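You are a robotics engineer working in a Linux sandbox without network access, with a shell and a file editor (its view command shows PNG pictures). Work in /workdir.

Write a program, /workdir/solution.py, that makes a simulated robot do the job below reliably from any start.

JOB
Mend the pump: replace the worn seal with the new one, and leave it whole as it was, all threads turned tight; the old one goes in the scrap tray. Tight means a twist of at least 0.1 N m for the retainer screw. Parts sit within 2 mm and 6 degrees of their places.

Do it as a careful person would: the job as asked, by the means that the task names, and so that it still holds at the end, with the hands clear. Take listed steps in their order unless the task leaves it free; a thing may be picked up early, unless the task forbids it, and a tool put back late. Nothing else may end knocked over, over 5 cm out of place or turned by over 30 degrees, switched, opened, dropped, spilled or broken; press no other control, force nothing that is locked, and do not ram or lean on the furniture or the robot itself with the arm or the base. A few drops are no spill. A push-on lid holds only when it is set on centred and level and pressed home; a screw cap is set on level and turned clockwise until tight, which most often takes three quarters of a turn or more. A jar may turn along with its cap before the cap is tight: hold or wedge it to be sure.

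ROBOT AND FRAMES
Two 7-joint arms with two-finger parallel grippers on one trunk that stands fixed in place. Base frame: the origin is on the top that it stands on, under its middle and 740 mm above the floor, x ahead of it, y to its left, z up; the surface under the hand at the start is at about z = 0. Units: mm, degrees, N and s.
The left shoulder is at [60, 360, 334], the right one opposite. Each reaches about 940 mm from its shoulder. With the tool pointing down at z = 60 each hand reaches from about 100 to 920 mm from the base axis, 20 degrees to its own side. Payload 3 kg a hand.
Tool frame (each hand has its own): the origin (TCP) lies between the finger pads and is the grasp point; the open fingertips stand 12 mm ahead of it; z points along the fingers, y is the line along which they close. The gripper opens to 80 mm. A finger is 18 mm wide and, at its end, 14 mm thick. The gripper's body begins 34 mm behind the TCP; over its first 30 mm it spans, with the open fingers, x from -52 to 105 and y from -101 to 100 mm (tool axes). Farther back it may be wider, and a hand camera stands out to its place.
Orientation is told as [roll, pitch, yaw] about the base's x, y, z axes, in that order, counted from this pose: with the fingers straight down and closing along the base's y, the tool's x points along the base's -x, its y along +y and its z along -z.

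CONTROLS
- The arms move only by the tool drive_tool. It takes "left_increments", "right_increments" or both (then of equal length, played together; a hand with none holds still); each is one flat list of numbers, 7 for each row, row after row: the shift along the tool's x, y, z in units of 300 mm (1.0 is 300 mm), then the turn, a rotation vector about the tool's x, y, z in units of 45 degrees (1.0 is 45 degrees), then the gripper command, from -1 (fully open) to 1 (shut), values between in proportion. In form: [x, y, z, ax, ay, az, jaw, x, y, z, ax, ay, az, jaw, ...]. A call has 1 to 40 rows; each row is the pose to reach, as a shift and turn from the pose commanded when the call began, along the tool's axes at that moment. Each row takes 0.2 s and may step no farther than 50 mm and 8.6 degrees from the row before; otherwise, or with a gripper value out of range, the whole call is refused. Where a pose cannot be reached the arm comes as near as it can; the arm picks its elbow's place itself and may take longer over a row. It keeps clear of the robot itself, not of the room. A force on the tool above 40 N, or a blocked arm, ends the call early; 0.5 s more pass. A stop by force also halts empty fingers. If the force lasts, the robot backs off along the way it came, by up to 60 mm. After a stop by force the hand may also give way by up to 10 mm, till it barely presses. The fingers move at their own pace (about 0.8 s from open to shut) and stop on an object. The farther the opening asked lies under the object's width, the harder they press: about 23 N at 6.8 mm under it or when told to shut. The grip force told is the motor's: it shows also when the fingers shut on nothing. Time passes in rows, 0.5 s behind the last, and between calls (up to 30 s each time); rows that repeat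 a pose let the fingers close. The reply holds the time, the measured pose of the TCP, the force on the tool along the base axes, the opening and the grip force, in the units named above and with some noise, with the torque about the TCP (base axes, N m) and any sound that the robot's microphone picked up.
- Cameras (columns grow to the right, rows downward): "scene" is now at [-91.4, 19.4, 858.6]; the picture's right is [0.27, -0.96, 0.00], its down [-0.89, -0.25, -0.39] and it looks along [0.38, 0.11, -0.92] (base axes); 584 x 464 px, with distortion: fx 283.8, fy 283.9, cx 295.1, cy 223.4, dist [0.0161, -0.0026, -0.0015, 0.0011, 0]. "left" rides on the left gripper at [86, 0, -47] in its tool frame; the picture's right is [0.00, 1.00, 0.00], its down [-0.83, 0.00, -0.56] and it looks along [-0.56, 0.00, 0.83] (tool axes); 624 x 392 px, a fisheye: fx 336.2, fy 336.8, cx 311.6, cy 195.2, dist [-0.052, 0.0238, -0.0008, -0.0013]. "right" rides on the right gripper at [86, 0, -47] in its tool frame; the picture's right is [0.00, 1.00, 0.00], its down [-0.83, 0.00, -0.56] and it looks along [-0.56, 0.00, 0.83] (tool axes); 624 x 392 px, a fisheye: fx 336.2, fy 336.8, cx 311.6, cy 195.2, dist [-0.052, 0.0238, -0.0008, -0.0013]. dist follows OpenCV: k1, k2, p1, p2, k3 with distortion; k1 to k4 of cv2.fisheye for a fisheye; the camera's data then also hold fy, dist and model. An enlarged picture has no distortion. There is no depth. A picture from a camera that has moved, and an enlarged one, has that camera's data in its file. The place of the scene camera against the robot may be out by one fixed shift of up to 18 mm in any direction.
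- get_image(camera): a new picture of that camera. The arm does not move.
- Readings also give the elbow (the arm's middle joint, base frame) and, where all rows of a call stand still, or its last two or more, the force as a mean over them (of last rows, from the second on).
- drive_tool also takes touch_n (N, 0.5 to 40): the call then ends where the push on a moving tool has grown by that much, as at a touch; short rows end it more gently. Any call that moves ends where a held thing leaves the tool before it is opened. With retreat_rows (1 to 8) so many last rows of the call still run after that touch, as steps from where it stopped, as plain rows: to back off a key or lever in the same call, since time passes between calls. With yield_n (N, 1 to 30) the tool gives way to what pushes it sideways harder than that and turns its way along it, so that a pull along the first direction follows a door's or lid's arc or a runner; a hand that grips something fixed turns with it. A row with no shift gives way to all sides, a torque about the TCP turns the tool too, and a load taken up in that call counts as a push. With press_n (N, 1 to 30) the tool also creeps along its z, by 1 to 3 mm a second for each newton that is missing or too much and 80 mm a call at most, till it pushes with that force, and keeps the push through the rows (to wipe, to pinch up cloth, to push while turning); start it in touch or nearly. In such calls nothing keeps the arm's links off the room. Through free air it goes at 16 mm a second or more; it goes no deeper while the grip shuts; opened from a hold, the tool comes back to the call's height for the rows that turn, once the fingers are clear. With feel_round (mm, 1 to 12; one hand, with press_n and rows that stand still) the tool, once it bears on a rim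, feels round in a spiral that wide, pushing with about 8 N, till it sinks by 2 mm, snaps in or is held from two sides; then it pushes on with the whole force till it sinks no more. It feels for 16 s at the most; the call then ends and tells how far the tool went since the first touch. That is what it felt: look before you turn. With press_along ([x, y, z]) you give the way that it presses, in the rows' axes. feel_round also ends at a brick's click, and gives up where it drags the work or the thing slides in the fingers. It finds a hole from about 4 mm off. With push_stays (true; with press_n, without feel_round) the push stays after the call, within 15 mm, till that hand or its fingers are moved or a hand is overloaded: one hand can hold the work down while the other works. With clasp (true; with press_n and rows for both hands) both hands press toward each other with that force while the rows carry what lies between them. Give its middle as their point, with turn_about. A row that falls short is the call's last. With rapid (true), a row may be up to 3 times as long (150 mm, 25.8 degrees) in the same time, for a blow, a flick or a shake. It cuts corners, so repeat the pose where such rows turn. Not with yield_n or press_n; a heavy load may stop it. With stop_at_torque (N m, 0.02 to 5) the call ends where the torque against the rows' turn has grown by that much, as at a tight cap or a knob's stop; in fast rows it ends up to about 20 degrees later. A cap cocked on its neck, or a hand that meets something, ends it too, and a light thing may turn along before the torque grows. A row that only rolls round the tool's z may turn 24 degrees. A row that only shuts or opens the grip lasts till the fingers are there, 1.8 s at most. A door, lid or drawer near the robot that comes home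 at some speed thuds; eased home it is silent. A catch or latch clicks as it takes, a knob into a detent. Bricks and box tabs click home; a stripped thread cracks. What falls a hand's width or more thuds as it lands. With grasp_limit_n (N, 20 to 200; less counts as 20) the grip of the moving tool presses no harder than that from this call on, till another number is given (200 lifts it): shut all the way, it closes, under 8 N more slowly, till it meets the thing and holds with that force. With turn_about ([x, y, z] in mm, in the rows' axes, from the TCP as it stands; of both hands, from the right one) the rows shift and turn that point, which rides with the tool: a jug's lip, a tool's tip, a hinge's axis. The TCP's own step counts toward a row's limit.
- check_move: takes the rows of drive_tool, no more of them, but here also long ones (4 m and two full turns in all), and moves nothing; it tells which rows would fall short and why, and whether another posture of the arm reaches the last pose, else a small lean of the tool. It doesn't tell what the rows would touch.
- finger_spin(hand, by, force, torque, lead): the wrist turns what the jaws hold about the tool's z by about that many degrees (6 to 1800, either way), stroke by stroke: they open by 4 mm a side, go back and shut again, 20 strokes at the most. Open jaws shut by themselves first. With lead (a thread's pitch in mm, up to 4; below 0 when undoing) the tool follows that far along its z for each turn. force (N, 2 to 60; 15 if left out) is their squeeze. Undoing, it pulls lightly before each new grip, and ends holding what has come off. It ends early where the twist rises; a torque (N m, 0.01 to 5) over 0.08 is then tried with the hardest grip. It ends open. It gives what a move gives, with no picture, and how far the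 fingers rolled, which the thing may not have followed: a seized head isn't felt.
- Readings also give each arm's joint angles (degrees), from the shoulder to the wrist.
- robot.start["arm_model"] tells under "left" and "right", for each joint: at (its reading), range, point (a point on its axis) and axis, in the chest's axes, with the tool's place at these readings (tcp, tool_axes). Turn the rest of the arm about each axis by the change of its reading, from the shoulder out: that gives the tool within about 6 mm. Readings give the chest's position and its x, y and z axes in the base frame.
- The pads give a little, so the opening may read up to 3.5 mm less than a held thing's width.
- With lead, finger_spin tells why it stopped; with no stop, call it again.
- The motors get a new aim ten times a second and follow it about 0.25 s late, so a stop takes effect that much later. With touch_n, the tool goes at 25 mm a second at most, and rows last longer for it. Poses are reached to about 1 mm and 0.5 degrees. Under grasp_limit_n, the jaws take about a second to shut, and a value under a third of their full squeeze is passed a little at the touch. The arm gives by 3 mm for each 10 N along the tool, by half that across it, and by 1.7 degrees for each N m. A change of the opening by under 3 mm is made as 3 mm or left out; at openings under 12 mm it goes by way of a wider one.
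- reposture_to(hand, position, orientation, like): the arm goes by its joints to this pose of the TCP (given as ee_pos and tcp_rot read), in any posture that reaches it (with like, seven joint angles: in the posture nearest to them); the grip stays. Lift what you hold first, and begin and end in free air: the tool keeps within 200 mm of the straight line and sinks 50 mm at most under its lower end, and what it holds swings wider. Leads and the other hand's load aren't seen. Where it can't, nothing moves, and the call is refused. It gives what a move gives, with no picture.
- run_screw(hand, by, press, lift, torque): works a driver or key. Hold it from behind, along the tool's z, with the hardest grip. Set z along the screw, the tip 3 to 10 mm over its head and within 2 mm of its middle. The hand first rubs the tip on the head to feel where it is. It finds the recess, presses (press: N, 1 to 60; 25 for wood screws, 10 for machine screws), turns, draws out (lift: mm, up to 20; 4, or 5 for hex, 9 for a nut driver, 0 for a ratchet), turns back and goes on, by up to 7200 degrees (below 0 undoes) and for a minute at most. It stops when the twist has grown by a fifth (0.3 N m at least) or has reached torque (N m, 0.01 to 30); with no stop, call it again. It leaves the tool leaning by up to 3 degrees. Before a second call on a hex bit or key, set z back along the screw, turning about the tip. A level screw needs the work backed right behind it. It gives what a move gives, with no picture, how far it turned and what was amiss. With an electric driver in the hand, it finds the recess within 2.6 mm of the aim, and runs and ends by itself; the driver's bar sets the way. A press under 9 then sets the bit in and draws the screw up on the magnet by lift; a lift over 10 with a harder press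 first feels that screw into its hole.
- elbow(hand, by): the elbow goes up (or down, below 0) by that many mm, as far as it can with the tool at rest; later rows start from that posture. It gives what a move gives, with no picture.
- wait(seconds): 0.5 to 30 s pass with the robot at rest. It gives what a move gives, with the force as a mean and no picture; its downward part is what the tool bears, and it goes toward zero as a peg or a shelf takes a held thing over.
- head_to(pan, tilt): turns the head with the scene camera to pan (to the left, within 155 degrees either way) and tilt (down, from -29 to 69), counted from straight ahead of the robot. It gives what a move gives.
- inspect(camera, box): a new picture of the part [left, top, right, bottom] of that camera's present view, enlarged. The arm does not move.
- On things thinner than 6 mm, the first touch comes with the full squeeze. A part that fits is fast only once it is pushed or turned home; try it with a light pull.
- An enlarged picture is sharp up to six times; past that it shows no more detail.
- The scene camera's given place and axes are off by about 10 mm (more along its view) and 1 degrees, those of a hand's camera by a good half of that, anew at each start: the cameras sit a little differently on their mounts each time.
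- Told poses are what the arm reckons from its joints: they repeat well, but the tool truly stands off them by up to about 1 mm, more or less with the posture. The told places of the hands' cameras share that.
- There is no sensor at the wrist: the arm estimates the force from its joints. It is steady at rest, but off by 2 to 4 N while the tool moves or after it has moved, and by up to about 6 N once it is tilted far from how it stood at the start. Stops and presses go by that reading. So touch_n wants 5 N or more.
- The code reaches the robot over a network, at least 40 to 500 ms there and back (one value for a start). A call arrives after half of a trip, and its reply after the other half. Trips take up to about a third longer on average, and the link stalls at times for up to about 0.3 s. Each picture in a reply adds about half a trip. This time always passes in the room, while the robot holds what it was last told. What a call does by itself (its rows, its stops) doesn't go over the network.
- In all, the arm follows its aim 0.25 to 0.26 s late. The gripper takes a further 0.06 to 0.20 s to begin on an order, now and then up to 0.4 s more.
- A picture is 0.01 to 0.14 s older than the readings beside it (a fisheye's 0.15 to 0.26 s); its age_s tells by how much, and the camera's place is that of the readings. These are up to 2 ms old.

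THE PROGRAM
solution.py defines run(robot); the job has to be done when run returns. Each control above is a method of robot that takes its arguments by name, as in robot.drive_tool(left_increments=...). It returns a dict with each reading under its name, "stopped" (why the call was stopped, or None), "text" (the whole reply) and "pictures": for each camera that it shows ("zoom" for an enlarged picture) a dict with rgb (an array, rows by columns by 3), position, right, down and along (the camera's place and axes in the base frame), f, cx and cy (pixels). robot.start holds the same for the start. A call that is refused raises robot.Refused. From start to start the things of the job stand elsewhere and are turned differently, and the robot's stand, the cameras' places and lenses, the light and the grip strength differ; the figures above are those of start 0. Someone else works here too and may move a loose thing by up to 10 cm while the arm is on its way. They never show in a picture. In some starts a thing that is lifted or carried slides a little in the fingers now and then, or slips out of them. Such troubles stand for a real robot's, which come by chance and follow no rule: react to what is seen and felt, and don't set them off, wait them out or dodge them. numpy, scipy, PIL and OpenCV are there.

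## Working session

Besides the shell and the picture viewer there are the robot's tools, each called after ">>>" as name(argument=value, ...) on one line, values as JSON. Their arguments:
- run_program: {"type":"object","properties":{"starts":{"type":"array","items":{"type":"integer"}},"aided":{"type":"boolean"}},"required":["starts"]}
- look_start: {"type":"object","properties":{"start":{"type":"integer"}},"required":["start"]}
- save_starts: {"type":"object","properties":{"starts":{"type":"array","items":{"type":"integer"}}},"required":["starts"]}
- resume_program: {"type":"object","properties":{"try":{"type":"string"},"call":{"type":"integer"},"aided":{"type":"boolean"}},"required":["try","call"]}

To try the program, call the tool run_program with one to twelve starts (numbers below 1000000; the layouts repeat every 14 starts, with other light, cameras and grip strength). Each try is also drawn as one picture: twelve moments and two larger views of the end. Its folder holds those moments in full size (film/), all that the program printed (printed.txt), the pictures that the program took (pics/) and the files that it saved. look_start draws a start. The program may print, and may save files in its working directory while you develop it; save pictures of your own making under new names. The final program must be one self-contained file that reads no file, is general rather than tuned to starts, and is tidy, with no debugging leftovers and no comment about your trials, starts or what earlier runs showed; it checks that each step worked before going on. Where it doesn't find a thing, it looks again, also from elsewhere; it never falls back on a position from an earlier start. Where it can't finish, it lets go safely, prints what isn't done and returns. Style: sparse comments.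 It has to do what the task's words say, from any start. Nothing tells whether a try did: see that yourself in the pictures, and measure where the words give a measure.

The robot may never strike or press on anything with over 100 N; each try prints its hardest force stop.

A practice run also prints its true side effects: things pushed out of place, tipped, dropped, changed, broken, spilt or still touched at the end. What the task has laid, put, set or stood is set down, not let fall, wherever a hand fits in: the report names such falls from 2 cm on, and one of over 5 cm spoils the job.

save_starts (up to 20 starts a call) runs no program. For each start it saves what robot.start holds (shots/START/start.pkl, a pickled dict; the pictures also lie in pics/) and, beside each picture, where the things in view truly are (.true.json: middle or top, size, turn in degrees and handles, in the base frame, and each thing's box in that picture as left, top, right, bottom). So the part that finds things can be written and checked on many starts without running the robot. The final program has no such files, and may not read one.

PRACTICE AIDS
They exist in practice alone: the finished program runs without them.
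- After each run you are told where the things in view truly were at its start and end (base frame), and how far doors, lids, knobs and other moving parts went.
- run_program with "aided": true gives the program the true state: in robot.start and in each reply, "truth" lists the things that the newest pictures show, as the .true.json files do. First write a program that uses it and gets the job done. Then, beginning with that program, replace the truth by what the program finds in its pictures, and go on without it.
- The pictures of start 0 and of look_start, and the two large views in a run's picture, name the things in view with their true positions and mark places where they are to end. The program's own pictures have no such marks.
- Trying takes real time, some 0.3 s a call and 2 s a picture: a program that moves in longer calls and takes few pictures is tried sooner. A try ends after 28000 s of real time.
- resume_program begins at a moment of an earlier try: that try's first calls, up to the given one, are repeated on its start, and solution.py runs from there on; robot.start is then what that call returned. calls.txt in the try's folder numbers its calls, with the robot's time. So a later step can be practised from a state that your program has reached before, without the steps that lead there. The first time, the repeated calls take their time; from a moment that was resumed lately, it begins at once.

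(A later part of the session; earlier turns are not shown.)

```bash
cd /workdir; cat dev/motion.py dev/parts.py dev/driver.py
```

```text
class Link:
    """The robot's controls and its newest readings."""

    def __init__(self, robot):
        self.robot, self.now = robot, robot.start

    def __call__(self, name, **args):
        reply = getattr(self.robot, name)(**args)
        if "left_ee_pos" in reply:
            self.now = reply
        return reply

    def heard(self, sound):
        return any(line.startswith("heard") and sound in line for line in self.now["text"].split("\n"))

    def look(self, camera, fix=np.zeros(6)):
        return View(self("get_image", camera=camera)["pictures"][camera], fix)

    def zoom(self, camera, view, point, radius):
        size = vec(*view.rgb.shape[1::-1])
        half = int(np.clip(radius * view.scale(point), 52, size[1] / 2 - 1))
        u, v = np.clip(view.project(point), half, size - half).astype(int).tolist()
        reply = self("inspect", camera=camera, box=[u - half, v - half, u + half, v + half])
        return View(reply["pictures"]["zoom"], view.fix)


class Arm:
    def __init__(self, link, side):
        self.link, self.side = link, side
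        self.model = link.now["arm_model"][side]
        self.chest = vec(*link.now["chest position"])
        self.shoulder = self.chest + self.model["point"][0]
        self.first = self.p, self.R, link.now["pictures"][side]
        self.opening, self.fix, self.table = 80.0, np.zeros(6), 0.0

    def read(self, name):
        return np.array(self.link.now[f"{self.side}_{name}"], float)

    p = property(lambda self: self.read("ee_pos"))
    R = property(lambda self: frame(*self.read("tcp_rot")[::-1]))
    q = property(lambda self: self.read("joint angles"))

    def holds(self, width):
        return abs(self.read("finger_gap") - width) < 4.5 and self.read("grasp_force") > 2

    def level(self, p, height):
        return at_height(p, self.table + height)

    def look(self):
        return self.link.look(self.side, self.fix)

    def zoom(self, point, radius):
        p, R, picture = self.first
        return self.link.zoom(self.side, View(picture, self.fix), p + R @ self.R.T @ (point - self.p), radius)

    def calibrate(self, mark, stances):
        """Finds the camera's mounting error from several views of the reed; returns the reed."""
        prior, sightings = np.r_[np.zeros(6), mark], []
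        weights = 0.15 / vec(4, 4, 4, 0.5, 0.5, 0.5, 100, 100, 2)

        def misses(x):
            seen = [(View(camera, x[:6]).project(x[6:]) - uv) / scale for camera, uv, scale in sightings]
            return np.r_[np.ravel(seen), (x - prior) * weights]

        for yaw, pitch, aside, back in stances:
            R = frame(yaw, pitch)
            for farther in (0, 25):
                self.go(mark - R @ [0, aside, back + farther], R)
                view = self.zoom(mark, 40 if sightings else 75)
                reed = find_reed(view, mark, 35 if sightings else 70)
                if reed:
                    break
            else:
                raise Trouble(f"the {self.side} camera does not find the cylinder")
            camera = {key: value for key, value in view.picture.items() if key != "rgb"}
            sightings.append((camera, view.project(reed.centre), view.scale(mark)))
            solved = least_squares(misses, np.r_[self.fix, mark])
            self.fix, mark = solved.x[:6], solved.x[6:]
        self.table = mark[2] - prior[8]
        note("cal", self.side, solved.x.round(3).tolist(), np.abs(solved.fun[:-9]).max().round(2))  #D
        return mark, wrap(bearing(reed.along) - 90, 180)

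    def row(self, p, R):
        turn = Rot.from_matrix(self.R.T @ R).as_rotvec(degrees=True)
        return [*((p - self.p) @ self.R / 300).tolist(), *(turn / 45).tolist(), 1 - self.opening / 40]

    def can_reach(self, *poses):
        rows = [x for pose in poses for x in self.row(*pose)]
        return self.link("check_move", **{f"{self.side}_increments": rows})["text"].startswith("every")

    def play(self, poses, **options):
        """Sends poses as rows; tells whether a touch ended the move."""
        while poses:
            rows = [self.row(*pose) for pose in poses[:40]]
            count = next((k for k, row in enumerate(rows) if np.linalg.norm(row[3:6]) > 3.7), len(rows))
            reply = self.link("drive_tool", **{f"{self.side}_increments": sum(rows[:count], [])}, **options)
            stopped = reply["stopped"]
            if stopped and "left the tool" in stopped:
                raise Dropped(stopped)
            if stopped and options:
                return True
            if stopped or (distance(self.p, poses[count - 1][0]) > 15 and "press_n" not in options):
                raise Trouble(stopped or f"the {self.side} arm falls short")
            poses = poses[count:]
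        return False

    def follow(self, way, step=40.0, rest=1, **options):
        p, R, legs = self.p, self.R, []
        for p1, R1 in way:
            turn = Rot.from_matrix(R.T @ R1).as_rotvec()
            legs.append((p, R, p1 - p, turn, max(distance(p1, p) / step, np.degrees(distance(turn, 0)) / 7.5, 1e-3)))
            p, R = p1, R1
        ends = np.cumsum([0] + [leg[4] for leg in legs])
        pace = np.ones(int(np.ceil(ends[-1])))
        if step > 10 and ends[-1] > 1:
            pace = np.r_[0.5, pace[1:], 0.5]
        poses = []
        for s in np.cumsum(pace) / pace.sum() * ends[-1]:
            k = int(np.clip(np.searchsorted(ends, s) - 1, 0, len(legs) - 1))
            p, R, shift, turn, rows = legs[k]
            share = (s - ends[k]) / rows
            poses.append((p + shift * share, R @ Rot.from_rotvec(turn * share).as_matrix()))
        return self.play(poses + poses[-1:] * rest, **options)

    def go(self, p, R=None, **options):
        return self.follow([(p, self.R if R is None else R)], **options)

    def rise(self, by, **options):
        return self.go(self.p + UP * by, **options)

    def hop(self, p, R, height):
        self.follow([(at_height(self.p, max(height, self.p[2])), self.R), (at_height(p, max(height, p[2])), R), (p, R)])

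    def grip(self, opening, limit=200):
        self.opening = min(opening, 80)
        with suppress(Dropped):
            self.play([(self.p, self.R)], grasp_limit_n=limit)

    def press(self, force, seconds, **options):
        self.play([(self.p, self.R)] * round(seconds * 5), press_n=force, press_along=(-self.R[2]).tolist(), **options)

    def pose_at(self, q):
        m, R, t = self.model, np.eye(3), self.chest
        for axis, point, turn in zip(m["axis"], np.array(m["point"]), np.subtract(q, m["at"])):
            S = Rot.from_rotvec(np.radians(turn) * np.array(axis)).as_matrix()
            t, R = t + R @ (point - S @ point), R @ S
        return R @ m["tcp"] + t, Rot.from_matrix(R @ np.transpose(m["tool_axes"])).as_matrix()

    def posture(self, p, R):
        """Joint angles for a pose, with the elbow up."""
        sign, towards = self.model["axis"][0][2], bearing(p - self.shoulder)
        low, high = np.transpose(self.model["range"])
        twist = wrap(sign * (towards - bearing(R[:, 1]) + 90) + 45) - 45

        def miss(q):
            p1, R1 = self.pose_at(q)
            return np.r_[p1 - p, 200 * Rot.from_matrix(R.T @ R1).as_rotvec(), 0.05 * q[2]]

        seed = np.clip([sign * towards, 0, 0, 130, 0, 50, twist], low + 1, high - 1)
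        return least_squares(miss, seed, bounds=(low, high), max_nfev=25).x

    def has_posture(self, p, R):
        """Whether the arm reaches a pose with its elbow well over the pump."""
        q = self.posture(p, R)
        return distance(self.pose_at(q)[0], p) < 1 and q[1] < 72 and abs(q[2]) < 20

    def joint_way(self, *postures):
        q, way = self.q, []
        for q1 in np.array(postures, float):
            way += [self.pose_at(q + (q1 - q) * k / 8) for k in range(1, 9)]
            q = q1
        return way

    def reposture(self, like):
        if np.abs(like - self.q).max() > 12:
            with suppress(self.link.robot.Refused):
                self.link("reposture_to", hand=self.side, position=self.p.tolist(),
                          orientation=angles(self.R).tolist(), like=[float(a) for a in like])

    def straighten(self):
        self.reposture(self.posture(self.p, self.R))

    def swing(self, *poses):
        """A long move by way of the joints, with the elbow up."""
        self.straighten()
        q, way = self.posture(self.p, self.R), []
        for pose in poses:
            q1 = self.posture(*pose)
            way += [self.pose_at(q + (q1 - q) * k / 8) for k in range(1, 8)] + [pose]
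            q = q1
        self.follow(way)
        self.straighten()


class Part:
    """A loose part: the place and axes of its foot, and its grips (width, height) from the top and from the foot."""

    def __init__(self, name, shape, grips, seat, clear, shut_to=0, limit=200):
        self.name, self.shape, self.grips, self.seat, self.clear = name, shape, grips, seat, clear
        self.shut_to, self.limit = shut_to, limit
        self.rest, self.fell = None, False
        self.stands_at(None)

    width = property(lambda self: self.grips[self.flipped][0])
    opening = property(lambda self: min(self.width + 19, 80))
    contact = property(lambda self: self.p + self.R[:, 2] * self.grips[self.flipped][1])
    middle = property(lambda self: self.p + self.R[:, 2] * self.shape.height / 2)
    points = property(lambda self: self.p + self.shape.points @ self.R.T)
    face = property(lambda self: self.R @ FLIP if self.flipped else self.R)

    def stands_at(self, p, R=np.eye(3)):
        self.p, self.R, self.strayed, self.flipped = p, R, False, False

    def seen_by(self, arm):
        return arm.zoom(self.middle, np.hypot(self.shape.radius, self.shape.height / 2) + 12)

    def looks_right(self, view, fit):
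        if self.shape in (CYLINDER, SCREW):
            return True
        colours = view.colours(fit.p + circle(16, 3) @ fit.R.T)
        shade = np.median(colours.max(-1)) / np.median(view.rgb.max(-1))
        if tinted(colours, *ORANGE).mean() > 0.5:
            return self.name == "new seal"
        return shade < 1.25 if self.name == "worn seal" else self.name == "retainer" and shade > 0.75

    def attach(self, arm):
        self.offset, self.turn = (self.p - arm.p) @ arm.R, arm.R.T @ self.R

    def track(self, arm):
        self.p, self.R = arm.p + arm.R @ self.offset, arm.R @ self.turn

    def tool_pose(self, p, R):
        tool = R @ self.turn.T
        return p - tool @ self.offset, tool

    def resting_pose(self, spot, R):
        """Where the tool, turned to R, is when the part in it comes down on a spot."""
        middle = R @ (self.offset + self.turn[:, 2] * self.shape.height / 2)
        return spot - at_height(middle, ((self.offset + self.shape.points @ self.turn.T) @ R[2]).min()), R


@cache
def hand_outline(opening):
    """Points of the fingers and of the gripper's body, in the tool frame."""
    fingers = [(x, side * (opening / 2 + y), z) for x in np.linspace(-9, 9, 5) for side in (1, -1)
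               for y, z in ((0, 12), (7, 12), (14, 12), (0, -8), (18, -8), (0, -24), (28, -24))]
    body = [(side * x, y, z) for x, z in ((21, -34), (32, -100)) for side in (1, -1) for y in range(-100, 101, 20)]
    body += [(x, y, z) for x, z in ((-52, -34), (-52, -75), (95, -40), (105, -56)) for y in (-17, 0, 17)]
    return np.array(fingers), np.vstack([body] + [circle(55, z)[::8] for z in (-120, -180, -240)])


class Driver:
    """The electric driver, worked by the right hand; the left one pushes its bar."""

    def __init__(self, job):
        self.job, self.link, self.left, self.right = job, job.link, job.left, job.right
        self.held, self.reach, self.hole = False, 192.0, None

    @staticmethod
    def upright(yaw):
        """The hand leans on the upright driver, so that its camera sees the bit past the bar."""
        return frame(yaw, -6)

    def check(self):
        if not self.right.holds(42):
            raise Dropped("the driver left the hand")

    def go_to_block(self):
        self.job.park()
        self.right.swing((self.job.pump + [80, 100, 450], frame(150)))

    def stand_by_block(self, R):
        self.right.follow([(self.hole + [20, -160, 380], R), (self.hole + [15, -80, 240], R)])

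    def leave_block(self, R):
        self.right.go(self.hole + [15, -80, 240], R)
        self.right.straighten()
        self.right.follow([(self.hole + [20, -160, 380], R), (self.job.pump + [80, 100, 450], frame(150))])

    def find(self):
        for y in (200, 320, 80):
            self.right.hop(vec(250, y, 350), frame(180), 350)
            cross = find_cross(self.right.look(), self.right.level(vec(230, y + 100), DRIVER_TOP), 250)
            cross = cross and find_cross(self.right.zoom(cross[0], 40), cross[0], 30)
            if cross:
                return cross
        raise Trouble("the driver is not to be found")

    def fetch(self):
        arm = self.right
        self.go_to_block()
        for _ in range(4):
            top, turn = self.find()
            self.hole, R = arm.level(top, BLOCK_TOP), self.upright(180 + turn)
            arm.go(self.hole + [15, -80, 240], R)
            arm.reposture(ELBOW_OUT)
            arm.go(top + UP * 45, R)
            cross = find_cross(arm.zoom(top, 45), top, 30)
            if not cross:
                continue
            self.hole, self.R = arm.level(cross[0], BLOCK_TOP), self.upright(180 + cross[1])
            note("cross", cross[0].round(1), round(cross[1], 1))  #D
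            arm.go(cross[0] + UP * 18, self.R, rest=0)
            arm.go(cross[0] - UP * 28, self.R, step=5, touch_n=15)
            arm.grip(0)
            if arm.holds(42) and arm.p[2] < cross[0][2] - 20:
                self.held, self.reach = True, 220 + arm.p[2] - cross[0][2]
                arm.rise(80, step=8)
                self.check()
                return self.leave_block(self.R)
            arm.grip(80)
        raise Trouble("the driver cannot be gripped")

    def measure(self):
        """Finds the bit's tip in the hand and the way that the bar is set, against the bare bench."""
        arm = self.right
        self.check()
        p, R, depth = arm.p, arm.R @ self.upright(0).T @ DOWN, self.reach - 98
        view = arm.zoom(p + R @ [0, 0, self.reach - 25], 50)
        rgb, grid = view.plan(p + R @ [20, 0, depth], 22, 0.1, R)
        bars = [blob for blob in blobs(tinted(rgb, *GREEN), grid, 5) if blob.width > 3 and blob.length > 7]
        if not bars:
            raise Trouble("the driver's bar is not to be seen")
        bar = (max(bars, key=lambda blob: len(blob.points)).points - p) @ R
        end = bar[:, 0].max()
        self.inward = np.ptp(bar[:, 0]) < 12.5
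        lean = vec(end - (20.1 if self.inward else 30.1), 0.65 * bar[bar[:, 0] > end - 4, 1].mean(), depth) / depth
        bit = Fit(view, BIT, p + R @ lean * self.reach, [4.5, 2.5], R @ FLIP)
        self.tip = (bit.p - p if bit.score > 0.35 else R @ lean * self.reach) @ arm.R
        note("tip", (lean * self.reach).round(1), ((bit.p - p) @ R).round(1), round(bit.score, 2), np.ptp(bar[:, 0]).round(1), true_tip(arm, R))  #D

    def stand_by_pump(self):
        self.right.swing((self.job.pump + [130, -40, 400], self.upright(90)))
        self.measure()

    def set_way(self, inward):
        for attempt in range(4):
            self.stand_by_pump()
            if self.inward == inward:
                return
            self.push_bar(1 if inward else -1, 12 + 3 * attempt)
        raise Trouble("the driver's bar does not shift")

    def push_bar(self, sign, force):
        left, right = self.left, self.right
        station, R, reaching = vec(390, -10, 532), self.upright(-15), frame(-105, -88)
        bar, ahead, push = station + R @ self.tip * (1 - 102.5 / self.reach), heading(-105), sign * heading(-15)
        right.swing((station - [0, 100, 0], R))
        self.job.stand_back()
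        left.opening = 80
        left.swing((bar - ahead * 110, reaching))
        right.go(station, R)
        around = bar - UP * 3 - ahead * 4
        left.go(around - ahead * 30 - push * 3, reaching, rest=0)
        if not left.go(around - push * 3, reaching, step=5, touch_n=12, rest=0):
            left.go(around + push * 6, reaching, step=5, rest=0)
            left.go(around + push * 26, reaching, step=1.5, touch_n=force, rest=0)
            note("switch", ((left.p - around) @ push).round(1), self.link.heard("click"))  #D
            left.go(around + push * 5, reaching, step=5, rest=0)
        left.go(bar - ahead * 110, reaching)
        right.go(station - [0, 100, 0], R)
        self.job.stand_back()

    def find_head(self, height):
        """The screw's head, and how far it stands over the retainer's foot."""
        arm, pump = self.right, self.job.pump
        arm.go(at_height(pump, self.reach + 190), self.upright(90))
        view = arm.zoom(arm.level(pump, 145), 32)
        retainer = Fit(view, RETAINER, arm.level(pump, RETAINER_SEAT), [8, 8])
        head = Fit(view, HEAD, arm.level(retainer.p, height), [5, 5])
        if min(retainer.score, head.score) < 0.3:
            raise Trouble("the screw is not to be seen")
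        ray = head.p - view.eye
        over = (retainer.p - head.p)[:2] @ ray[:2] / (ray[:2] @ ray[:2]) * ray[2]
        note("head", (head.p - pump).round(1), round(height + over, 1))  #D
        return head.p, height + over

    def run_on(self, head, inward):
        """Presses the bit on the screw till it goes no farther: the head's last height, and whether the clutch slipped."""
        arm, R = self.right, self.upright(90)
        p, clicked = head - R @ self.tip, False
        arm.go(p + UP * 16, R, step=10, rest=0)
        if not arm.go(p + UP * 4, R, step=3, touch_n=7, rest=0):
            arm.go(p - UP * 14, R, step=1, touch_n=6, rest=0)
        zs = [round(arm.p[2] - p[2], 1)]  #D
        for k in range(7):
            z = arm.p[2]
            arm.press(14, 2)
            clicked |= self.link.heard("click")
            zs.append((round(arm.p[2] - p[2], 1), arm.read("ft_torque")[2], int(clicked)))  #D
            if k > 0 and abs(arm.p[2] - z) < 0.4:
                break
        height = arm.p[2] - arm.table - self.reach + 2.7
        note("screw", *zs, round(height, 1), (arm.p - p)[:2].round(1))  #D
        arm.go(arm.p + UP * 2, turned(3 if inward else 0) @ arm.R, step=1, rest=0)
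        arm.rise(10, step=2, rest=0)
        arm.rise(20, step=8, rest=0)
        return height, clicked

    def drive(self, inward):
        before, after = (SCREW_LOOSE, SCREW_TIGHT) if inward else (SCREW_TIGHT, SCREW_LOOSE)
        self.job.stand_back()
        if not self.held:
            self.fetch()
        for nudge in (0, 0, 2, -2, 4, -4):
            self.set_way(inward)
            head, _ = self.find_head(before)
            felt, clicked = self.run_on(head + [0, nudge, 0], inward)
            _, seen = self.find_head(after)
            if clicked == inward and abs(felt - after) < 2.5 and abs(seen - after) < 4:
                return self.right.swing((self.job.pump + [130, -40, 400], frame(90)))
        raise Trouble("the screw does not go " + ("tight" if inward else "loose"))

    def find_hole(self):
        for shift in (0, -60, 50):
            self.right.go(self.hole + [15, shift - 80, 240], self.R)
            for p in sweep(self.right.look(), HOLE, self.hole, 130):
                view = self.right.zoom(p, 20)
                hole = Fit(view, HOLE, p, [4, 4])
                if hole.score > 0.4 and tinted(view.colours(hole.p + circle(14, 0)), *ORANGE).mean() > 0.8:
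                    return hole.p
        raise Trouble("the hole in the tool block is not to be found")

    def put_back(self):
        arm, R = self.right, self.R
        self.job.stand_back()
        self.set_way(inward=False)
        self.go_to_block()
        self.stand_by_block(R)
        arm.reposture(ELBOW_OUT)
        for _ in range(3):
            self.hole = self.find_hole()
            arm.go(self.hole + UP * 35 - R @ self.tip, R)
            hole = Fit(arm.zoom(self.hole, 20), HOLE, self.hole, [8, 8])
            if hole.score < 0.35:
                continue
            p = hole.p - R @ self.tip
            arm.go(p + UP * 10, R, step=8, rest=0)
            for _ in range(3):
                arm.go(p - UP * 70, R, step=3, touch_n=9, rest=0)
                note("driver down", (arm.p - p).round(1), arm.read("contact_force"))  #D
                if p[2] - arm.p[2] > 58:
                    break
                if p[2] - arm.p[2] < 8:
                    arm.press(6, 1, feel_round=4)
            if p[2] - arm.p[2] > 50:
                arm.grip(80)
                self.held = False
                arm.rise(80, step=15, rest=0)
                self.leave_block(R)
                return arm.swing(AWAY)
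            arm.go(p + UP * 35, R, step=8)
        raise Trouble("the driver does not go into its block")
```

```bash
cd /workdir; cat dev/bench.py
```

```text
class Bench:
    """What is known of the bench, and how the left hand gets about over it and finds the parts."""

    def __init__(self, robot):
        self.link = Link(robot)
        self.left, self.right = Arm(self.link, "left"), Arm(self.link, "right")
        self.cylinder = Part("cylinder", CYLINDER, [(57, 22), (57, 30)], CYLINDER_SEAT, clear=42)
        self.retainer = Part("retainer", RETAINER, [(25.4, 11.8), (38.7, 4)], RETAINER_SEAT, clear=13, limit=25)
        self.screw = Part("screw", SCREW, [(10.8, 23)], SCREW_ENTERED, clear=9, limit=25)
        self.worn = Part("worn seal", SEAL, [(42.2, 4), (42.2, 4.5)], SEAL_SEAT, clear=6, shut_to=40.5)
        self.new = Part("new seal", SEAL, [(42.2, 4), (42.2, 4.5)], SEAL_SEAT, clear=6, shut_to=40.5)
        self.posts = [(self.left.shoulder, 100, 450), (self.right.shoulder, 100, 450), (self.left.chest, 70, 900)]

    def others(self, part):
        return [other for other in (self.cylinder, self.retainer, self.worn, self.new)
                if other is not part and other.p is not None]

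    def stand_back(self):
        arm = self.left
        if arm.p[2] < 280:
            arm.rise(300 - arm.p[2], rest=0)
        if np.abs(arm.q - PARK).max() < 30:
            arm.follow(arm.joint_way(WAITING))
        elif np.abs(arm.q - WAITING).max() > 15:
            arm.swing(arm.pose_at(WAITING))

    def park(self):
        self.stand_back()
        self.left.follow(self.left.joint_way(PARK))
        self.left.reposture(PARK)

    def come_to_pump(self):
        if distance(self.right.p, AWAY[0]) > 20:
            self.right.swing(AWAY)
        self.stand_back()
        self.left.swing((self.pump + [20, 0, 280], frame(WORK_YAW)))

    def towards(self, p):
        return bearing(p - self.left.shoulder)

    def round_shoulder(self, towards, radius):
        return at_height(self.left.shoulder + heading(towards) * radius, 320)

    def turn_hand(self, p, R):
        """Readies the left hand for a pose. It makes its large turns only in the open."""
        arm = self.left
        far = [self.towards(end) > -35 for end in (arm.p, p)]
        if any(far) and distance(arm.p[:2], p[:2]) > 120 or angle_between(arm.R, R) > 30:
            start, end = (self.round_shoulder(self.towards(end), 340) if beyond else self.pump + [130, -40, 230]
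                          for end, beyond in zip((arm.p, p), far))
            arm.follow([(at_height(arm.p, max(arm.p[2], start[2] - 30)), arm.R), (start, arm.R)], rest=0)
            arm.swing(*[(self.round_shoulder(-20, 380), frame(-60))] * (far[0] != far[1]), (end, R))

    def travel(self, p, R):
        arm = self.left
        if distance(arm.p[:2], p[:2]) < 25 and angle_between(arm.R, R) < 12:
            return arm.go(p, R)
        self.turn_hand(p, R)
        if self.towards(p) < -35:
            return arm.hop(p, R, 200)
        arm.hop(at_height(p, max(p[2], 300)), R, 300)
        if arm.go(p, R, step=5, touch_n=14):
            raise Trouble("something is in the left hand's way")

    def has_room(self, p, R, part):
        """Whether the open hand is clear of the bench, the pump, the robot's stand and the other parts."""
        studs = [(self.pump + heading(self.pump_turn) * side, 4, 126) for side in (34, -34)]
        posts = self.posts + studs + [(self.pump, 21.5, SEAL_SEAT)]
        posts += [(other.middle, other.shape.rims[0][0] + 1, other.points[:, 2].max()) for other in self.others(part)]
        for outline, margin in zip(hand_outline(part.opening), (0.5, 5)):
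            points = p + outline @ R.T
            x, y, z = ((points - self.left.level(self.pump, 0)) @ turned(self.pump_turn)).T
            gaps = [np.max([x0 - x, x - x1, y0 - y, y - y1, z - top], 0) for x0, x1, y0, y1, top in PUMP_BOXES]
            gaps += [np.maximum(distance(points[:, :2], c[:2]) - radius, z - top) for c, radius, top in posts]
            if min(np.min(gaps), z.min() + 3.5) < margin:
                return False
        return True

    def choose(self, poses, part):
        """The first of the tool poses that has room and that the left arm reaches from above."""
        arm, refused = self.left, []
        for p, R in poses:
            tried = any(distance(p, p1) < 15 and angle_between(R, R1) < 12 for p1, R1 in refused)
            if len(refused) < 60 and not tried and self.has_room(p, R, part):
                if arm.has_posture(p, R):
                    self.turn_hand(p, R)
                    if arm.can_reach(*[(at_height(p, z), R) for z in np.linspace(max(p[2], 200), p[2], 4)]):
                        return p, R
                note("refused", p.round(), angles(R).round())  #D
                refused.append((p, R))
        raise Trouble(f"the {part.name} is out of reach")

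    def find_pump(self):
        scene = View(self.link.now["pictures"]["scene"])
        for pan in (-10, -30, 30, None):
            for p in sweep(scene, CYLINDER, vec(330, 0, CYLINDER_SEAT), 400, 3):
                reed = find_reed(self.link.zoom("scene", scene, p + UP * 48.4, 40), p + UP * 48.4)
                if reed:
                    return scene, reed.centre
            if pan is None:
                raise Trouble("the pump is not to be found")
            self.link("head_to", pan=pan, tilt=67)
            scene = self.link.look("scene")

    def survey(self):
        """Finds the pump, trues both hand cameras on it and keeps pictures of the undisturbed bench."""
        scene, mark = self.find_pump()
        self.right.swing((mark + [150, -100, 190], frame(30)))
        top, _ = self.right.calibrate(mark, RIGHT_SIGHTINGS)
        self.right.go(top + [110, -80, 200], frame(150))
        self.right.swing(AWAY)
        self.left.swing(self.left.pose_at(MIDWAY))
        top, self.pump_turn = self.left.calibrate(at_height(top, mark[2]), LEFT_SIGHTINGS)
        self.pump, self.overviews, taken = at_height(top, 0), [], []
        self.cylinder.stands_at(self.left.level(top, CYLINDER_SEAT), turned(self.pump_turn))
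        for wish in ([240, -130, 0], [150, -20, 0], [250, 0, 0]):
            taken.append(free_spot(scene, at_height(mark, 0) + wish, taken))
        self.cylinder.rest, self.retainer.rest, spare = (self.left.level(spot + top - mark, 0) for spot in taken)
        self.screw.rest = self.worn.rest = self.new.rest = spare
        for shift, R in OVERVIEWS:
            self.left.hop(self.pump + shift, R, 250)
            self.overviews.insert(0, (self.pump + shift, R, self.left.look()))

    def locate(self, part, spread=8):
        """Measures a part close to where it should be."""
        view, spin = part.seen_by(self.left), 8 * (part.shape is CYLINDER)
        freedom = [5, 5, 5, 8, 8, spin] if part.strayed else [spread, spread, 0, 0, 0, spin]
        fit = Fit(view, part.shape, part.p, freedom, part.R, part.shape.height / 2)
        if fit.score < 0.36 or not part.looks_right(view, fit):
            return False
        part.p, part.R = fit.p, fit.R
        self.settle(part, view)
        return True

    def settle(self, part, view):
        """Slides a part that seems to be about on the bench along the line of sight till it is."""
        gap, sight = part.points[:, 2].min() - self.left.table, part.p - view.eye
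        if gap < (7 if part is self.screw else 2.5):
            part.p = part.p - sight * gap / sight[2]

    def examine(self, part, near, half):
        """Looks at a place from two sides for a part that lies in any way."""
        arm, views = self.left, []
        out = heading(bearing(near - self.pump - [0, np.clip((near - self.pump)[1], 0, 120), 0])) * 35 * (near[2] < 100)
        for side in (50, -50):
            eye = near + out + heading(self.towards(near) + 20) * side
            frames = [frame(self.towards(near) + turn, 25) for turn in (250, 200, 300, 70)]
            self.travel(*self.choose([(eye + UP * z - R @ CAMERA, R) for R in frames for z in (200, 260, 320)
                                      if eye[2] + z > 250], part))
            views.append(arm.zoom(near, part.shape.radius + 1.3 * half[0]))
        fits = find_poses(views, BARREL if part.shape is CYLINDER else part.shape, near, half)
        if part.shape is CYLINDER:
            fits = [Fit(views, CYLINDER, fit.p, [2, 2, 2, 3, 3, 16], fit.R @ turned(spin), 24)
                    for fit in fits[:3] if fit.score > 0.35 for spin in range(0, 180, 30)]
        return [(fit, views[0]) for fit in fits if part.looks_right(views[0], fit)]

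    def likely_places(self, part):
        """Places where the bench has changed or shows the part's rim, each with the box to search there."""
        arm, known = self.left, [other.middle for other in self.others(part)]
        on_pump = arm.level(self.pump + [0, 10, 0], 122 + part.shape.height / 2), [56, 56, 32]
        beyond = [(self.round_shoulder(towards, 330), frame(towards - 110, 25), None) for towards in (-20, 20, 55)]
        stances = self.overviews + beyond if self.towards(arm.p) < -35 else beyond + self.overviews
        for p, R, before in stances:
            self.travel(p, R)
            view, bench = arm.look(), arm.level(p, 0)
            places = list(sweep(view, part.shape, bench, 300, 2))
            if before:
                ignored = [(self.pump + UP * 130, 50)] + [(o.middle, o.shape.radius) for o in self.others(part)]
                places[:0] = changes(before, view, bench + UP * 12, part.shape.radius, ignored)
            for place in places:
                if all(distance(place[:2], spot[:2]) > 18 for spot in known):
                    known.append(place)
                    yield arm.level(place, 10 + part.shape.rims[0][0] / 2), [26, 26, 20]
            if before is self.overviews[0][2]:
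                yield on_pump

    def search(self, part):
        note("!!! search", part.name)  #D
        found = []
        for near, half in self.likely_places(part):
            note("place", near.round())  #D
            with suppress(Trouble):
                found += self.examine(part, near, half)
            if any(fit.evidence > (60 if part is self.screw else 90) for fit, _ in found):
                break
        fit, view = max(found, key=lambda sighting: sighting[0].evidence, default=(None, None))
        if not fit or fit.evidence < 35:
            raise Trouble(f"the {part.name} is not to be found")
        part.p, part.R, part.strayed = fit.p, fit.R, True
        part.flipped = tilt(fit.R) > 110 and part is not self.screw
        self.settle(part, view)
        note("!!! found", part.name, part.middle.round(1), round(tilt(part.R)), round(fit.score, 2), round(fit.evidence), true(part.name))  #D


class Handling(Bench):
    """Picking parts up, standing them upright and setting them down."""

    holding = None

    def grasps(self, part, failed):
        """Tool poses that close across the part, the squarest and least hemmed in first."""
        towards, spin, options = self.towards(part.p), bearing(part.R[:, 0]) + WORK_YAW, []
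        cramped = part.p[2] < 100 and distance(part.p[:2], self.right.shoulder[:2]) < 310
        wanted = towards - 110 if towards > -35 else 185 if cramped else WORK_YAW
        bare = bare_bench(self.overviews[0][2], self.retainer.rest)
        for turn, pitch in product(range(0, 360, 5), range(-110, 111, 5)):
            R = part.face @ frame(turn, pitch)
            yaw, lean = bearing(R[:, 1]) - 90, 180 - tilt(R)
            if abs(R[2, 1]) > 0.4 or lean > 52 or any(angle_between(R, other) < 25 for other in failed):
                continue
            cost = 2 * abs(pitch) + lean + 100 * abs(R[2, 1]) + 0.1 * abs(wrap(yaw - wanted))
            if part.shape is CYLINDER and tilt(part.face) < 45:
                cost += abs(wrap(turn, 180)) if part.flipped else 0.5 * abs(wrap(yaw - spin, 180))
            p = part.contact - R[:, 2] * 9
            tips = p + hand_outline(part.opening)[0] @ R.T
            p = p + max(0, self.left.table + 0.7 - tips[:, 2].min()) * at_height(1.4 * R[:, 2], 1)
            if part.strayed and p[2] < 60:
                cost -= 60 * bare(tips * [1, 1, 0]).mean()
            options.append((cost, p, R))
        return [option[1:] for option in sorted(options, key=lambda option: option[0])]

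    def grasp(self, part):
        arm, failed = self.left, []
        for _ in range(6):
            arm.opening, contact = part.opening, part.contact
            if self.seated(part):
                p, R = contact + UP * 9, frame(WORK_YAW + self.pump_turn)
            else:
                p, R = self.choose(self.grasps(part, failed), part)
            self.travel(p + UP * 45, R)
            if not self.locate(part):
                self.search(part)
                continue
            p = p + (part.contact - contact) * [1, 1, part.points[:, 2].min() > arm.table + 1]
            arm.go(p + UP * 35, R, step=8, rest=0)
            if arm.go(p, R, step=4, touch_n=12):
                arm.rise(0.5)
            if arm.p[2] - p[2] < 4:
                arm.grip(part.shut_to, part.limit)
                if arm.holds(part.width):
                    return self.take_hold(part)
                arm.grip(part.opening)
            note("!!! grasp failed", part.name, (arm.p - p).round(1))  #D
            failed.append(R)
            arm.rise(45, step=10)
        raise Trouble(f"the {part.name} cannot be gripped")

    def seated(self, part):
        return distance(part.p, self.left.level(self.pump, part.seat)) < 9 and tilt(part.R) < 5

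    def take_hold(self, part):
        """Counts the part's turn about its axis so that the hand comes to the pump at its working yaw."""
        spin = bearing(part.R.T @ self.left.R[:, 1]) - 90 - WORK_YAW
        part.R = part.R @ turned(spin - wrap(spin, 180) * (part.shape is CYLINDER))
        part.attach(self.left)
        self.holding = part

    def check(self, part, arm=None):
        if not (arm or self.left).holds(part.width):
            raise Dropped(f"the {part.name} left the hand")

    def lift(self, part):
        self.left.rise(10, step=1.5, rest=0)
        self.left.rise(part.clear + 5 + 20 * part.strayed, step=6, rest=0)
        self.check(part)

    def measure_held(self, part):
        """Sees how the part sits in the fingers, in case it has slid."""
        self.check(part)
        part.track(self.left)
        view, spin, sag = part.seen_by(self.left), 8 * (part.shape is CYLINDER), part.shape.height / 8
        fit = Fit(view, part.shape, part.p, [3, 3, 0, 0, 0, spin], part.R)
        slid = Fit(view, part.shape, part.p - UP * sag, [7, 7, 6 + sag, 10, 10, spin], part.R, part.grips[0][1])
        if slid.score > max(fit.score + 0.15, 0.4):
            note("slid", part.name, (slid.p - part.p).round(1), round(tilt(slid.R)))  #D
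            fit = slid
        if fit.score > 0.33:
            part.p, part.R = fit.p, fit.R
            part.attach(self.left)

    def lower(self, part, arm, p, R):
        """Brings the held part down by touch."""
        arm.go(p + UP * (10 + part.shape.height / 4), R, step=15, rest=0)
        self.check(part, arm)
        for _ in range(2):
            arm.go(p - UP * 5, R, step=1.5, touch_n=5, rest=0)
            if arm.p[2] - p[2] < 2:
                break
        note("down", part.name, round(arm.p[2] - p[2], 1), angles(R).round())  #D

    def release(self, part, arm, opening=None):
        part.track(arm)
        arm.grip(opening or part.opening)
        self.holding = None
        arm.rise(48, step=10)

    def slant(self, part):
        """The hand's pitch that would bring the held part level."""
        axis = part.turn[:, 2] * (-1 if part.flipped else 1)
        return float(np.degrees(np.arctan2(axis[0], -axis[2])))

    def set_aside(self, part):
        """Sets the held part level on the bench, or else lays it so that the next grip can."""
        arm, slant, yaws = self.left, self.slant(part), (WORK_YAW, 210, 30)
        if abs(slant) > 58 or part is self.screw:
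            slant, yaws = slant - 90 * np.sign(slant), (210, 30) if slant > 0 else (30, 210)
        frames = [frame(yaw, slant * share) for share in np.linspace(1, 0, 11) for yaw in yaws]
        p, R = self.choose([part.resting_pose(part.rest, R) for R in frames], part)
        self.travel(p + UP * 50, R)
        self.lower(part, arm, p, R)
        self.release(part, arm)
        if tilt(part.R) < 10:
            part.stands_at(arm.level(part.p, 0), turned(bearing(part.R[:, 0])))
            if self.locate(part):
                return
        self.search(part)

    def turn_over(self, part):
        """Passes a part that is upside down to the right hand, which stands it on the bench."""
        left, right = self.left, self.right
        self.stand_back()
        left.swing(HAND_OVER)
        self.measure_held(part)
        part.flipped = False
        axis = part.R[:, 2]
        across = np.cross(axis, left.R[:, 1]) / distance(np.cross(axis, left.R[:, 1]), 0)
        p, R = part.contact + axis * 7.5, np.c_[np.cross(axis, across), across, -axis]
        right.opening = part.opening
        right.swing((p + axis * 110, R))
        right.go(p + axis * 45, R, step=15)
        right.go(p, R, step=3, touch_n=10)
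        right.grip(part.shut_to, part.limit)
        passed = right.holds(part.width)
        note("!!! hand-over", passed, (right.p - p).round(1), right.read("contact_force"), true(part.name), part.middle.round(1))  #D
        (left if passed else right).grip(80)
        if passed:
            part.attach(right)
            self.holding = None
        left.go(left.p - left.R[:, 2] * 60, step=8, rest=0)
        with suppress(Dropped):
            right.go(p + axis * 100, R)
        self.stand_back()
        if not passed:
            part.flipped = True
            self.come_to_pump()
            return self.set_aside(part)
        with suppress(Dropped):
            p, R = part.resting_pose(right.level(part.rest, 0), frame(35))
            right.swing((p + UP * 200, R))
            self.lower(part, right, p, R)
            self.release(part, right)
        right.opening = 80
        right.rise(max(300 - right.p[2], 10))
        self.come_to_pump()
        self.search(part)
```

```bash
cd /workdir; cat dev/job.py dev/debug.py dev/drops.py
```

```text
class Job(Handling):
    def __init__(self, robot):
        super().__init__(robot)
        self.driver = Driver(self)

    def carry(self, part, deliver):
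        """Takes a part and hands it to `deliver`. What slips out is found, stood upright and taken again."""
        for _ in range(8):
            try:
                if part.flipped and part is not self.worn and self.driver.held:
                    self.driver.put_back()
                    self.come_to_pump()
                self.take(part)
                slant, twist = self.slant(part), abs(wrap(bearing(part.turn[1]) - 90 - WORK_YAW))
                note("held", part.name, round(slant), round(twist), part.flipped)  #D
                if part.flipped and part is not self.worn:
                    self.turn_over(part) if abs(slant) < 35 and not self.driver.held else self.set_aside(part)
                elif not (-52 if part is self.screw else -22) < slant < 12 or twist > 15:
                    self.set_aside(part)
                else:
                    return deliver(part)
            except Dropped:
                note("!!! dropped", part.name, self.left.p)  #D
                self.holding, self.left.opening, part.fell = None, 80, True
                self.left.rise(max(220 - self.left.p[2], 10))
                self.search(part)
        raise Trouble(f"the {part.name} cannot be brought to its place")

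    def take(self, part):
        """Lifts a part. If a seal clings to the retainer, both go back for another try."""
        arm = self.left
        for attempt in range(14):
            self.grasp(part)
            if part is not self.retainer or not self.seated(part):
                return self.lift(part)
            p, R, seat = arm.p, arm.R, arm.level(part.p, SEAL_SEAT)
            sway = R[:, 1] * (attempt % 2)
            arm.play([(p + UP * 0.6 * k + sway * (-1) ** (k // 2), R) for k in range(1, 12)]
                     + [(p + UP * z, R) for z in (8, 11, 14, 17, 17)])
            view = arm.zoom(seat + UP * 10, 34)
            stays, clings = (Fit(view, LIP, seat + UP * z, [2, 2, 1], R @ FLIP).score for z in (0, 17))
            note("stays", round(stays, 2), round(clings, 2))  #D
            if stays > max(clings, 0.4):
                arm.rise(22, step=6, rest=0)
                return self.check(part)
            arm.go(p + UP * 7, R, step=4, rest=0)
            arm.go(p - UP * 3, R, step=1.2, touch_n=5, rest=0)
            arm.grip(part.opening)
            self.holding = None
        raise Trouble("the seal clings to the retainer")

    def install(self, part):
        arm = self.left
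        for nudge in (0, 1.3, -1.3, 2.6, -2.6, 0) if part is self.screw else (0, 0, 0, 0):
            place = arm.level(self.pump + heading(WORK_YAW) * nudge, part.seat), turned(self.pump_turn)
            p, R = part.tool_pose(*place)
            self.travel(p + UP * (part.clear + 20), R)
            self.measure_held(part)
            p, R = part.tool_pose(*place)
            for height in (8, 2):
                arm.go(p + UP * (part.clear + height), R, step=4, rest=0)
            arm.go(p - UP * 3, R, step=1.2, touch_n=6, rest=0)
            zs = [round(arm.p[2] - p[2], 1)]  #D
            if part in (self.cylinder, self.retainer):
                arm.press(14, 3)
                zs.append(round(arm.p[2] - p[2], 1))  #D
            if arm.p[2] - p[2] > 1.8 and part is not self.screw:
                arm.press(10, 2, feel_round=3)
                zs.append(round(arm.p[2] - p[2], 1))  #D
            note("install", part.name, *zs, (arm.p - p)[:2].round(1))  #D
            if arm.p[2] - p[2] < 2.5:
                self.release(part, arm)
                part.stands_at(*place)
                return self.confirm(part)
            self.lift(part)
        raise Trouble(f"the {part.name} does not go home")

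    def confirm(self, part):
        """Sees that a part sits on the pump, and so where the pump now stands."""
        if not (self.screw_is_in() if part is self.screw else self.locate(part, 4)):
            raise Dropped(f"the {part.name} does not sit on the pump")
        note("confirm", part.name, (part.p - self.pump).round(1))  #D
        if part is not self.screw:
            self.pump = at_height(part.p, 0)

    def screw_is_in(self):
        head = self.left.level(self.pump, SCREW_LOOSE)
        return Fit(self.left.zoom(head, 25), HEAD, head, [4, 4]).score > 0.4

    def sight_pump(self, shape, height):
        arm = self.left
        for above in (60, 80):
            self.travel(arm.level(self.pump, height + above), frame(WORK_YAW))
            fit = Fit(arm.zoom(arm.level(self.pump, height + 5), 34), shape, arm.level(self.pump, height), [8, 8])
            if fit.score > 0.38:
                note("sight", (fit.p - self.pump).round(1))  #D
                self.pump = at_height(fit.p, 0)
                return
        raise Trouble("the piston is not to be seen")

    def find_tray(self):
        arm = self.left
        for towards in (50, 65, 35, 50):
            arm.go(self.round_shoulder(towards, 320), leaning(towards, 10, 0))
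            tray = find_tray(arm.look(), arm.level(arm.p, TRAY_RIM), 300)
            if tray:
                out = at_height(tray.centre - arm.shoulder, 0) + [7, 0, 0]
                R = leaning(bearing(out), max(0, (320 - distance(out, 0)) / 4), tray.turn)
                arm.go(tray.centre + UP * 90, R)
                fit = Fit(arm.look(), TRAY, tray.centre, [20, 20, 0, 0, 0, 8], turned(tray.turn))
                if fit.score > 0.35:
                    return arm.level(fit.p, TRAY_FLOOR), R
        raise Trouble("the scrap tray is not to be found")

    def scrap(self, part):
        arm = self.left
        self.turn_hand(self.round_shoulder(50, 320), leaning(50, 10, 0))
        floor, R = self.find_tray()
        self.lower(part, arm, floor + [7, 0, 13], R)
        self.release(part, arm, part.width + 6)
        arm.rise(40)
        if not any(distance(p, floor) < 45 for p in sweep(arm.look(), SEAL, floor, 80, 2)):
            raise Dropped("the worn seal is not in the tray")

    def remove_cylinder(self):
        self.travel(self.cylinder.contact + UP * 54, frame(WORK_YAW + self.pump_turn))
        if self.locate(self.cylinder):
            self.pump_turn = bearing(self.cylinder.R[:, 0])
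        self.carry(self.cylinder, self.set_aside)

    def remove_retainer(self):
        self.come_to_pump()
        self.sight_pump(RETAINER, RETAINER_SEAT)
        self.worn.stands_at(self.left.level(self.pump, SEAL_SEAT))
        self.retainer.stands_at(self.left.level(self.pump, RETAINER_SEAT))
        self.carry(self.retainer, self.set_aside)

    def fit_seal(self):
        arm, part = self.left, self.new
        self.sight_pump(PISTON, SEAL_SEAT)
        self.travel(self.pump + [130, -40, 230], frame(185))
        for part.p in sweep(arm.look(), SEAL, arm.level(arm.p, STAND_TOP), 260, 3):
            if self.locate(part):
                break
        else:
            self.search(part)
        self.carry(part, self.install)

    def fit_retainer(self):
        self.carry(self.retainer, self.install)
        note("screw in", self.screw_is_in())  #D
        if self.retainer.fell and not self.screw_is_in():
            self.search(self.screw)
            self.carry(self.screw, self.install)

    def fit_cylinder(self):
        self.come_to_pump()
        self.sight_pump(RETAINER, RETAINER_SEAT)
        self.carry(self.cylinder, self.install)
        self.left.rise(110)

    def steps(self):
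        return [("find the pump", self.survey),
                ("take off the cylinder", self.remove_cylinder),
                ("undo the screw", lambda: self.driver.drive(inward=False)),
                ("take off the retainer", self.remove_retainer),
                ("scrap the worn seal", lambda: self.carry(self.worn, self.scrap)),
                ("fit the new seal", self.fit_seal),
                ("refit the retainer", self.fit_retainer),
                ("tighten the screw", lambda: self.driver.drive(inward=True)),
                ("put the driver back", self.driver.put_back),
                ("refit the cylinder", self.fit_cylinder)]

    def give_up(self):
        """Sets down what the hands hold and takes them clear."""
        steps = [lambda: self.right.rise(60, step=10), lambda: self.holding and self.set_aside(self.holding),
                 self.stand_back, lambda: self.driver.held and self.driver.put_back()]
        for step in steps:
            with suppress(Trouble, self.link.robot.Refused):
                step()


def run(robot):
    job = Job(robot)
    todo = job.steps()
    try:
        while todo:
            todo[0][1]()
            todo.pop(0)
    except (Trouble, robot.Refused) as trouble:
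        log(traceback.format_exc())  #D
        job.give_up()
        print(f"Stopped: {trouble}. Not done: {', '.join(name for name, _ in todo)}.")
    else:
        print("The pump is mended.")


# ---- development only
import traceback, pickle, re
np.set_printoptions(suppress=True, legacy="1.25")
_LOG = open("log.txt","w")
DBG = dict(n=0, truth={}, prev={}, fits=[])
def log(*a):
    print(*a, file=_LOG); _LOG.flush()
def note(*a):
    log(f"   >>{DBG['n']}",*a)
def true(name):
    t=DBG["truth"].get({"cylinder":"finned cylinder","retainer":"seal retainer","screw":"retainer screw"}.get(name,name)); return t and (t.get("centre") or t.get("top"), t.get("tilt"))
def true_tip(arm,R):
    t=DBG["truth"].get("electric cross screwdriver shaft"); return t and ((vec(*t["pivot"])-arm.p)@R).round(1)
_call = Link.__call__
def _logged(self, name, **args):
    DBG["n"] += 1
    try:
        o = _call(self, name, **args)
    except self.robot.Refused as e:
        log(DBG["n"], name, "REFUSED", e); raise
    for t in o.get("truth") or []:
        DBG["truth"][t["name"]] = t
    h = args.get("hand") or ("left" if "left_increments" in args else "right" if "right_increments" in args else None)
    if name == "check_move": log(DBG["n"], name, o["text"][:200])
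    elif h:
        extra = [l[:160] for l in o["text"].split("\n") if not l.startswith(("clock","left_","right_","chest","head pan","stopped in","stops so far")) and "joints allow" not in l]
        opts = {k: v for k, v in args.items() if not k.endswith("increments") and k not in ("hand","position","orientation","like","press_along")}
        log(DBG["n"], name[:5], h[0], o["clock"], o[h+"_ee_pos"], o[h+"_tcp_rot"], "F", o[h+"_contact_force"], "Tz", o[h+"_ft_torque"][2], "g", o[h+"_finger_gap"], o[h+"_grasp_force"], "q", [round(x) for x in o[h+"_joint angles"]], opts or "", str(o["stopped"] or "")[:110], extra or "")
    elif name in ("inspect", "get_image"):
        log(DBG["n"], name, args.get("camera"))
    ch = []
    for t in o.get("truth") or []:
        if "shaft" in t["name"]: continue
        s = (t.get("centre") or t.get("top"), t.get("yaw"), t.get("tilt")) if "now" not in t else t["now"]
        key = t["name"] + str("top" in t)
        if DBG["prev"].get(key) != s: ch.append(f"{t['name'][:14]} {s}")
        DBG["prev"][key] = s
    if ch: log("      T:", "; ".join(ch))
    return o
Link.__call__ = _logged
_fit = Fit.__init__
def _fitted(self, view, shape, p, spread, *a, **k):
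    _fit(self, view, shape, p, spread, *a, **k)
    name = next((n for n, v in globals().items() if v is shape), "?")
    DBG["fits"].append(dict(n=DBG["n"], shape=name, p=p, spread=spread, args=a, fp=self.p, fR=self.R, score=self.score))
    if not isinstance(view, list): log(f"   fit{DBG['n']}", name, len(spread), self.p.round(1), (self.p-p).round(1), "tilt", round(tilt(self.R)), "yaw", round(bearing(self.R[:,0]),1), "score", round(self.score,2))
Fit.__init__ = _fitted
_run = run
def run(robot):
    try: _run(robot)
    except Exception: log(traceback.format_exc()); print(traceback.format_exc()[-300:])
    pickle.dump(DBG["fits"], open("fits.pkl","wb"))


# practice harness: opens the fingers during carries
H=dict(job=None,plan=None,rng=None)
PARTS=("cylinder","retainer","worn seal","new seal"); CHANCE=1.0; EDGE=0.7
_carry=Job.carry
def carry(self,part,deliver):
    H["job"]=self
    if H["rng"] is None: H["rng"]=np.random.default_rng(int(abs(self.link.robot.start["pictures"]["scene"]["position"][0]*1000)))
    r=H["rng"]; H["plan"]=None
    if part.name in PARTS and r.random()<CHANCE:
        H["plan"]=["edge",r.uniform(2,60)] if r.random()<EDGE else ["path",r.uniform(20,1100 if part is self.worn else 280)]
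    return _carry(self,part,deliver)
Job.carry=carry
_play=Arm.play
def play(self,poses,**options):
    plan=H["plan"]
    if plan and self.side=="left" and H["job"].holding and not options:
        p,R=self.p,self.R; C=H["job"].pump
        for k,(p1,R1) in enumerate(poses):
            d=distance(p,p1); r0,r1=distance(p[:2],C[:2]),distance(p1[:2],C[:2]); s=None
            if plan[0]=="edge" and (r0-plan[1])*(r1-plan[1])<0 and d>5: s=(plan[1]-r0)/(r1-r0)
            if plan[0]=="path":
                plan[1]-=d
                if plan[1]<0 and d>5: s=1
            if s is not None:
                H["plan"]=None; at=p+(p1-p)*s; v=(p1-p)/d*H["rng"].uniform(2,12)
                _play(self,poses[:k]+[(at-v*0.7,R1)]); self.opening=80
                note("!!! INJECT",plan[0],(at-C).round())
                _play(self,[(at+v*j,R1) for j in (0.3,1.3,2.3)])
                raise Dropped("injected")
            p=p1
    return _play(self,poses,**options)
Arm.play=play
```

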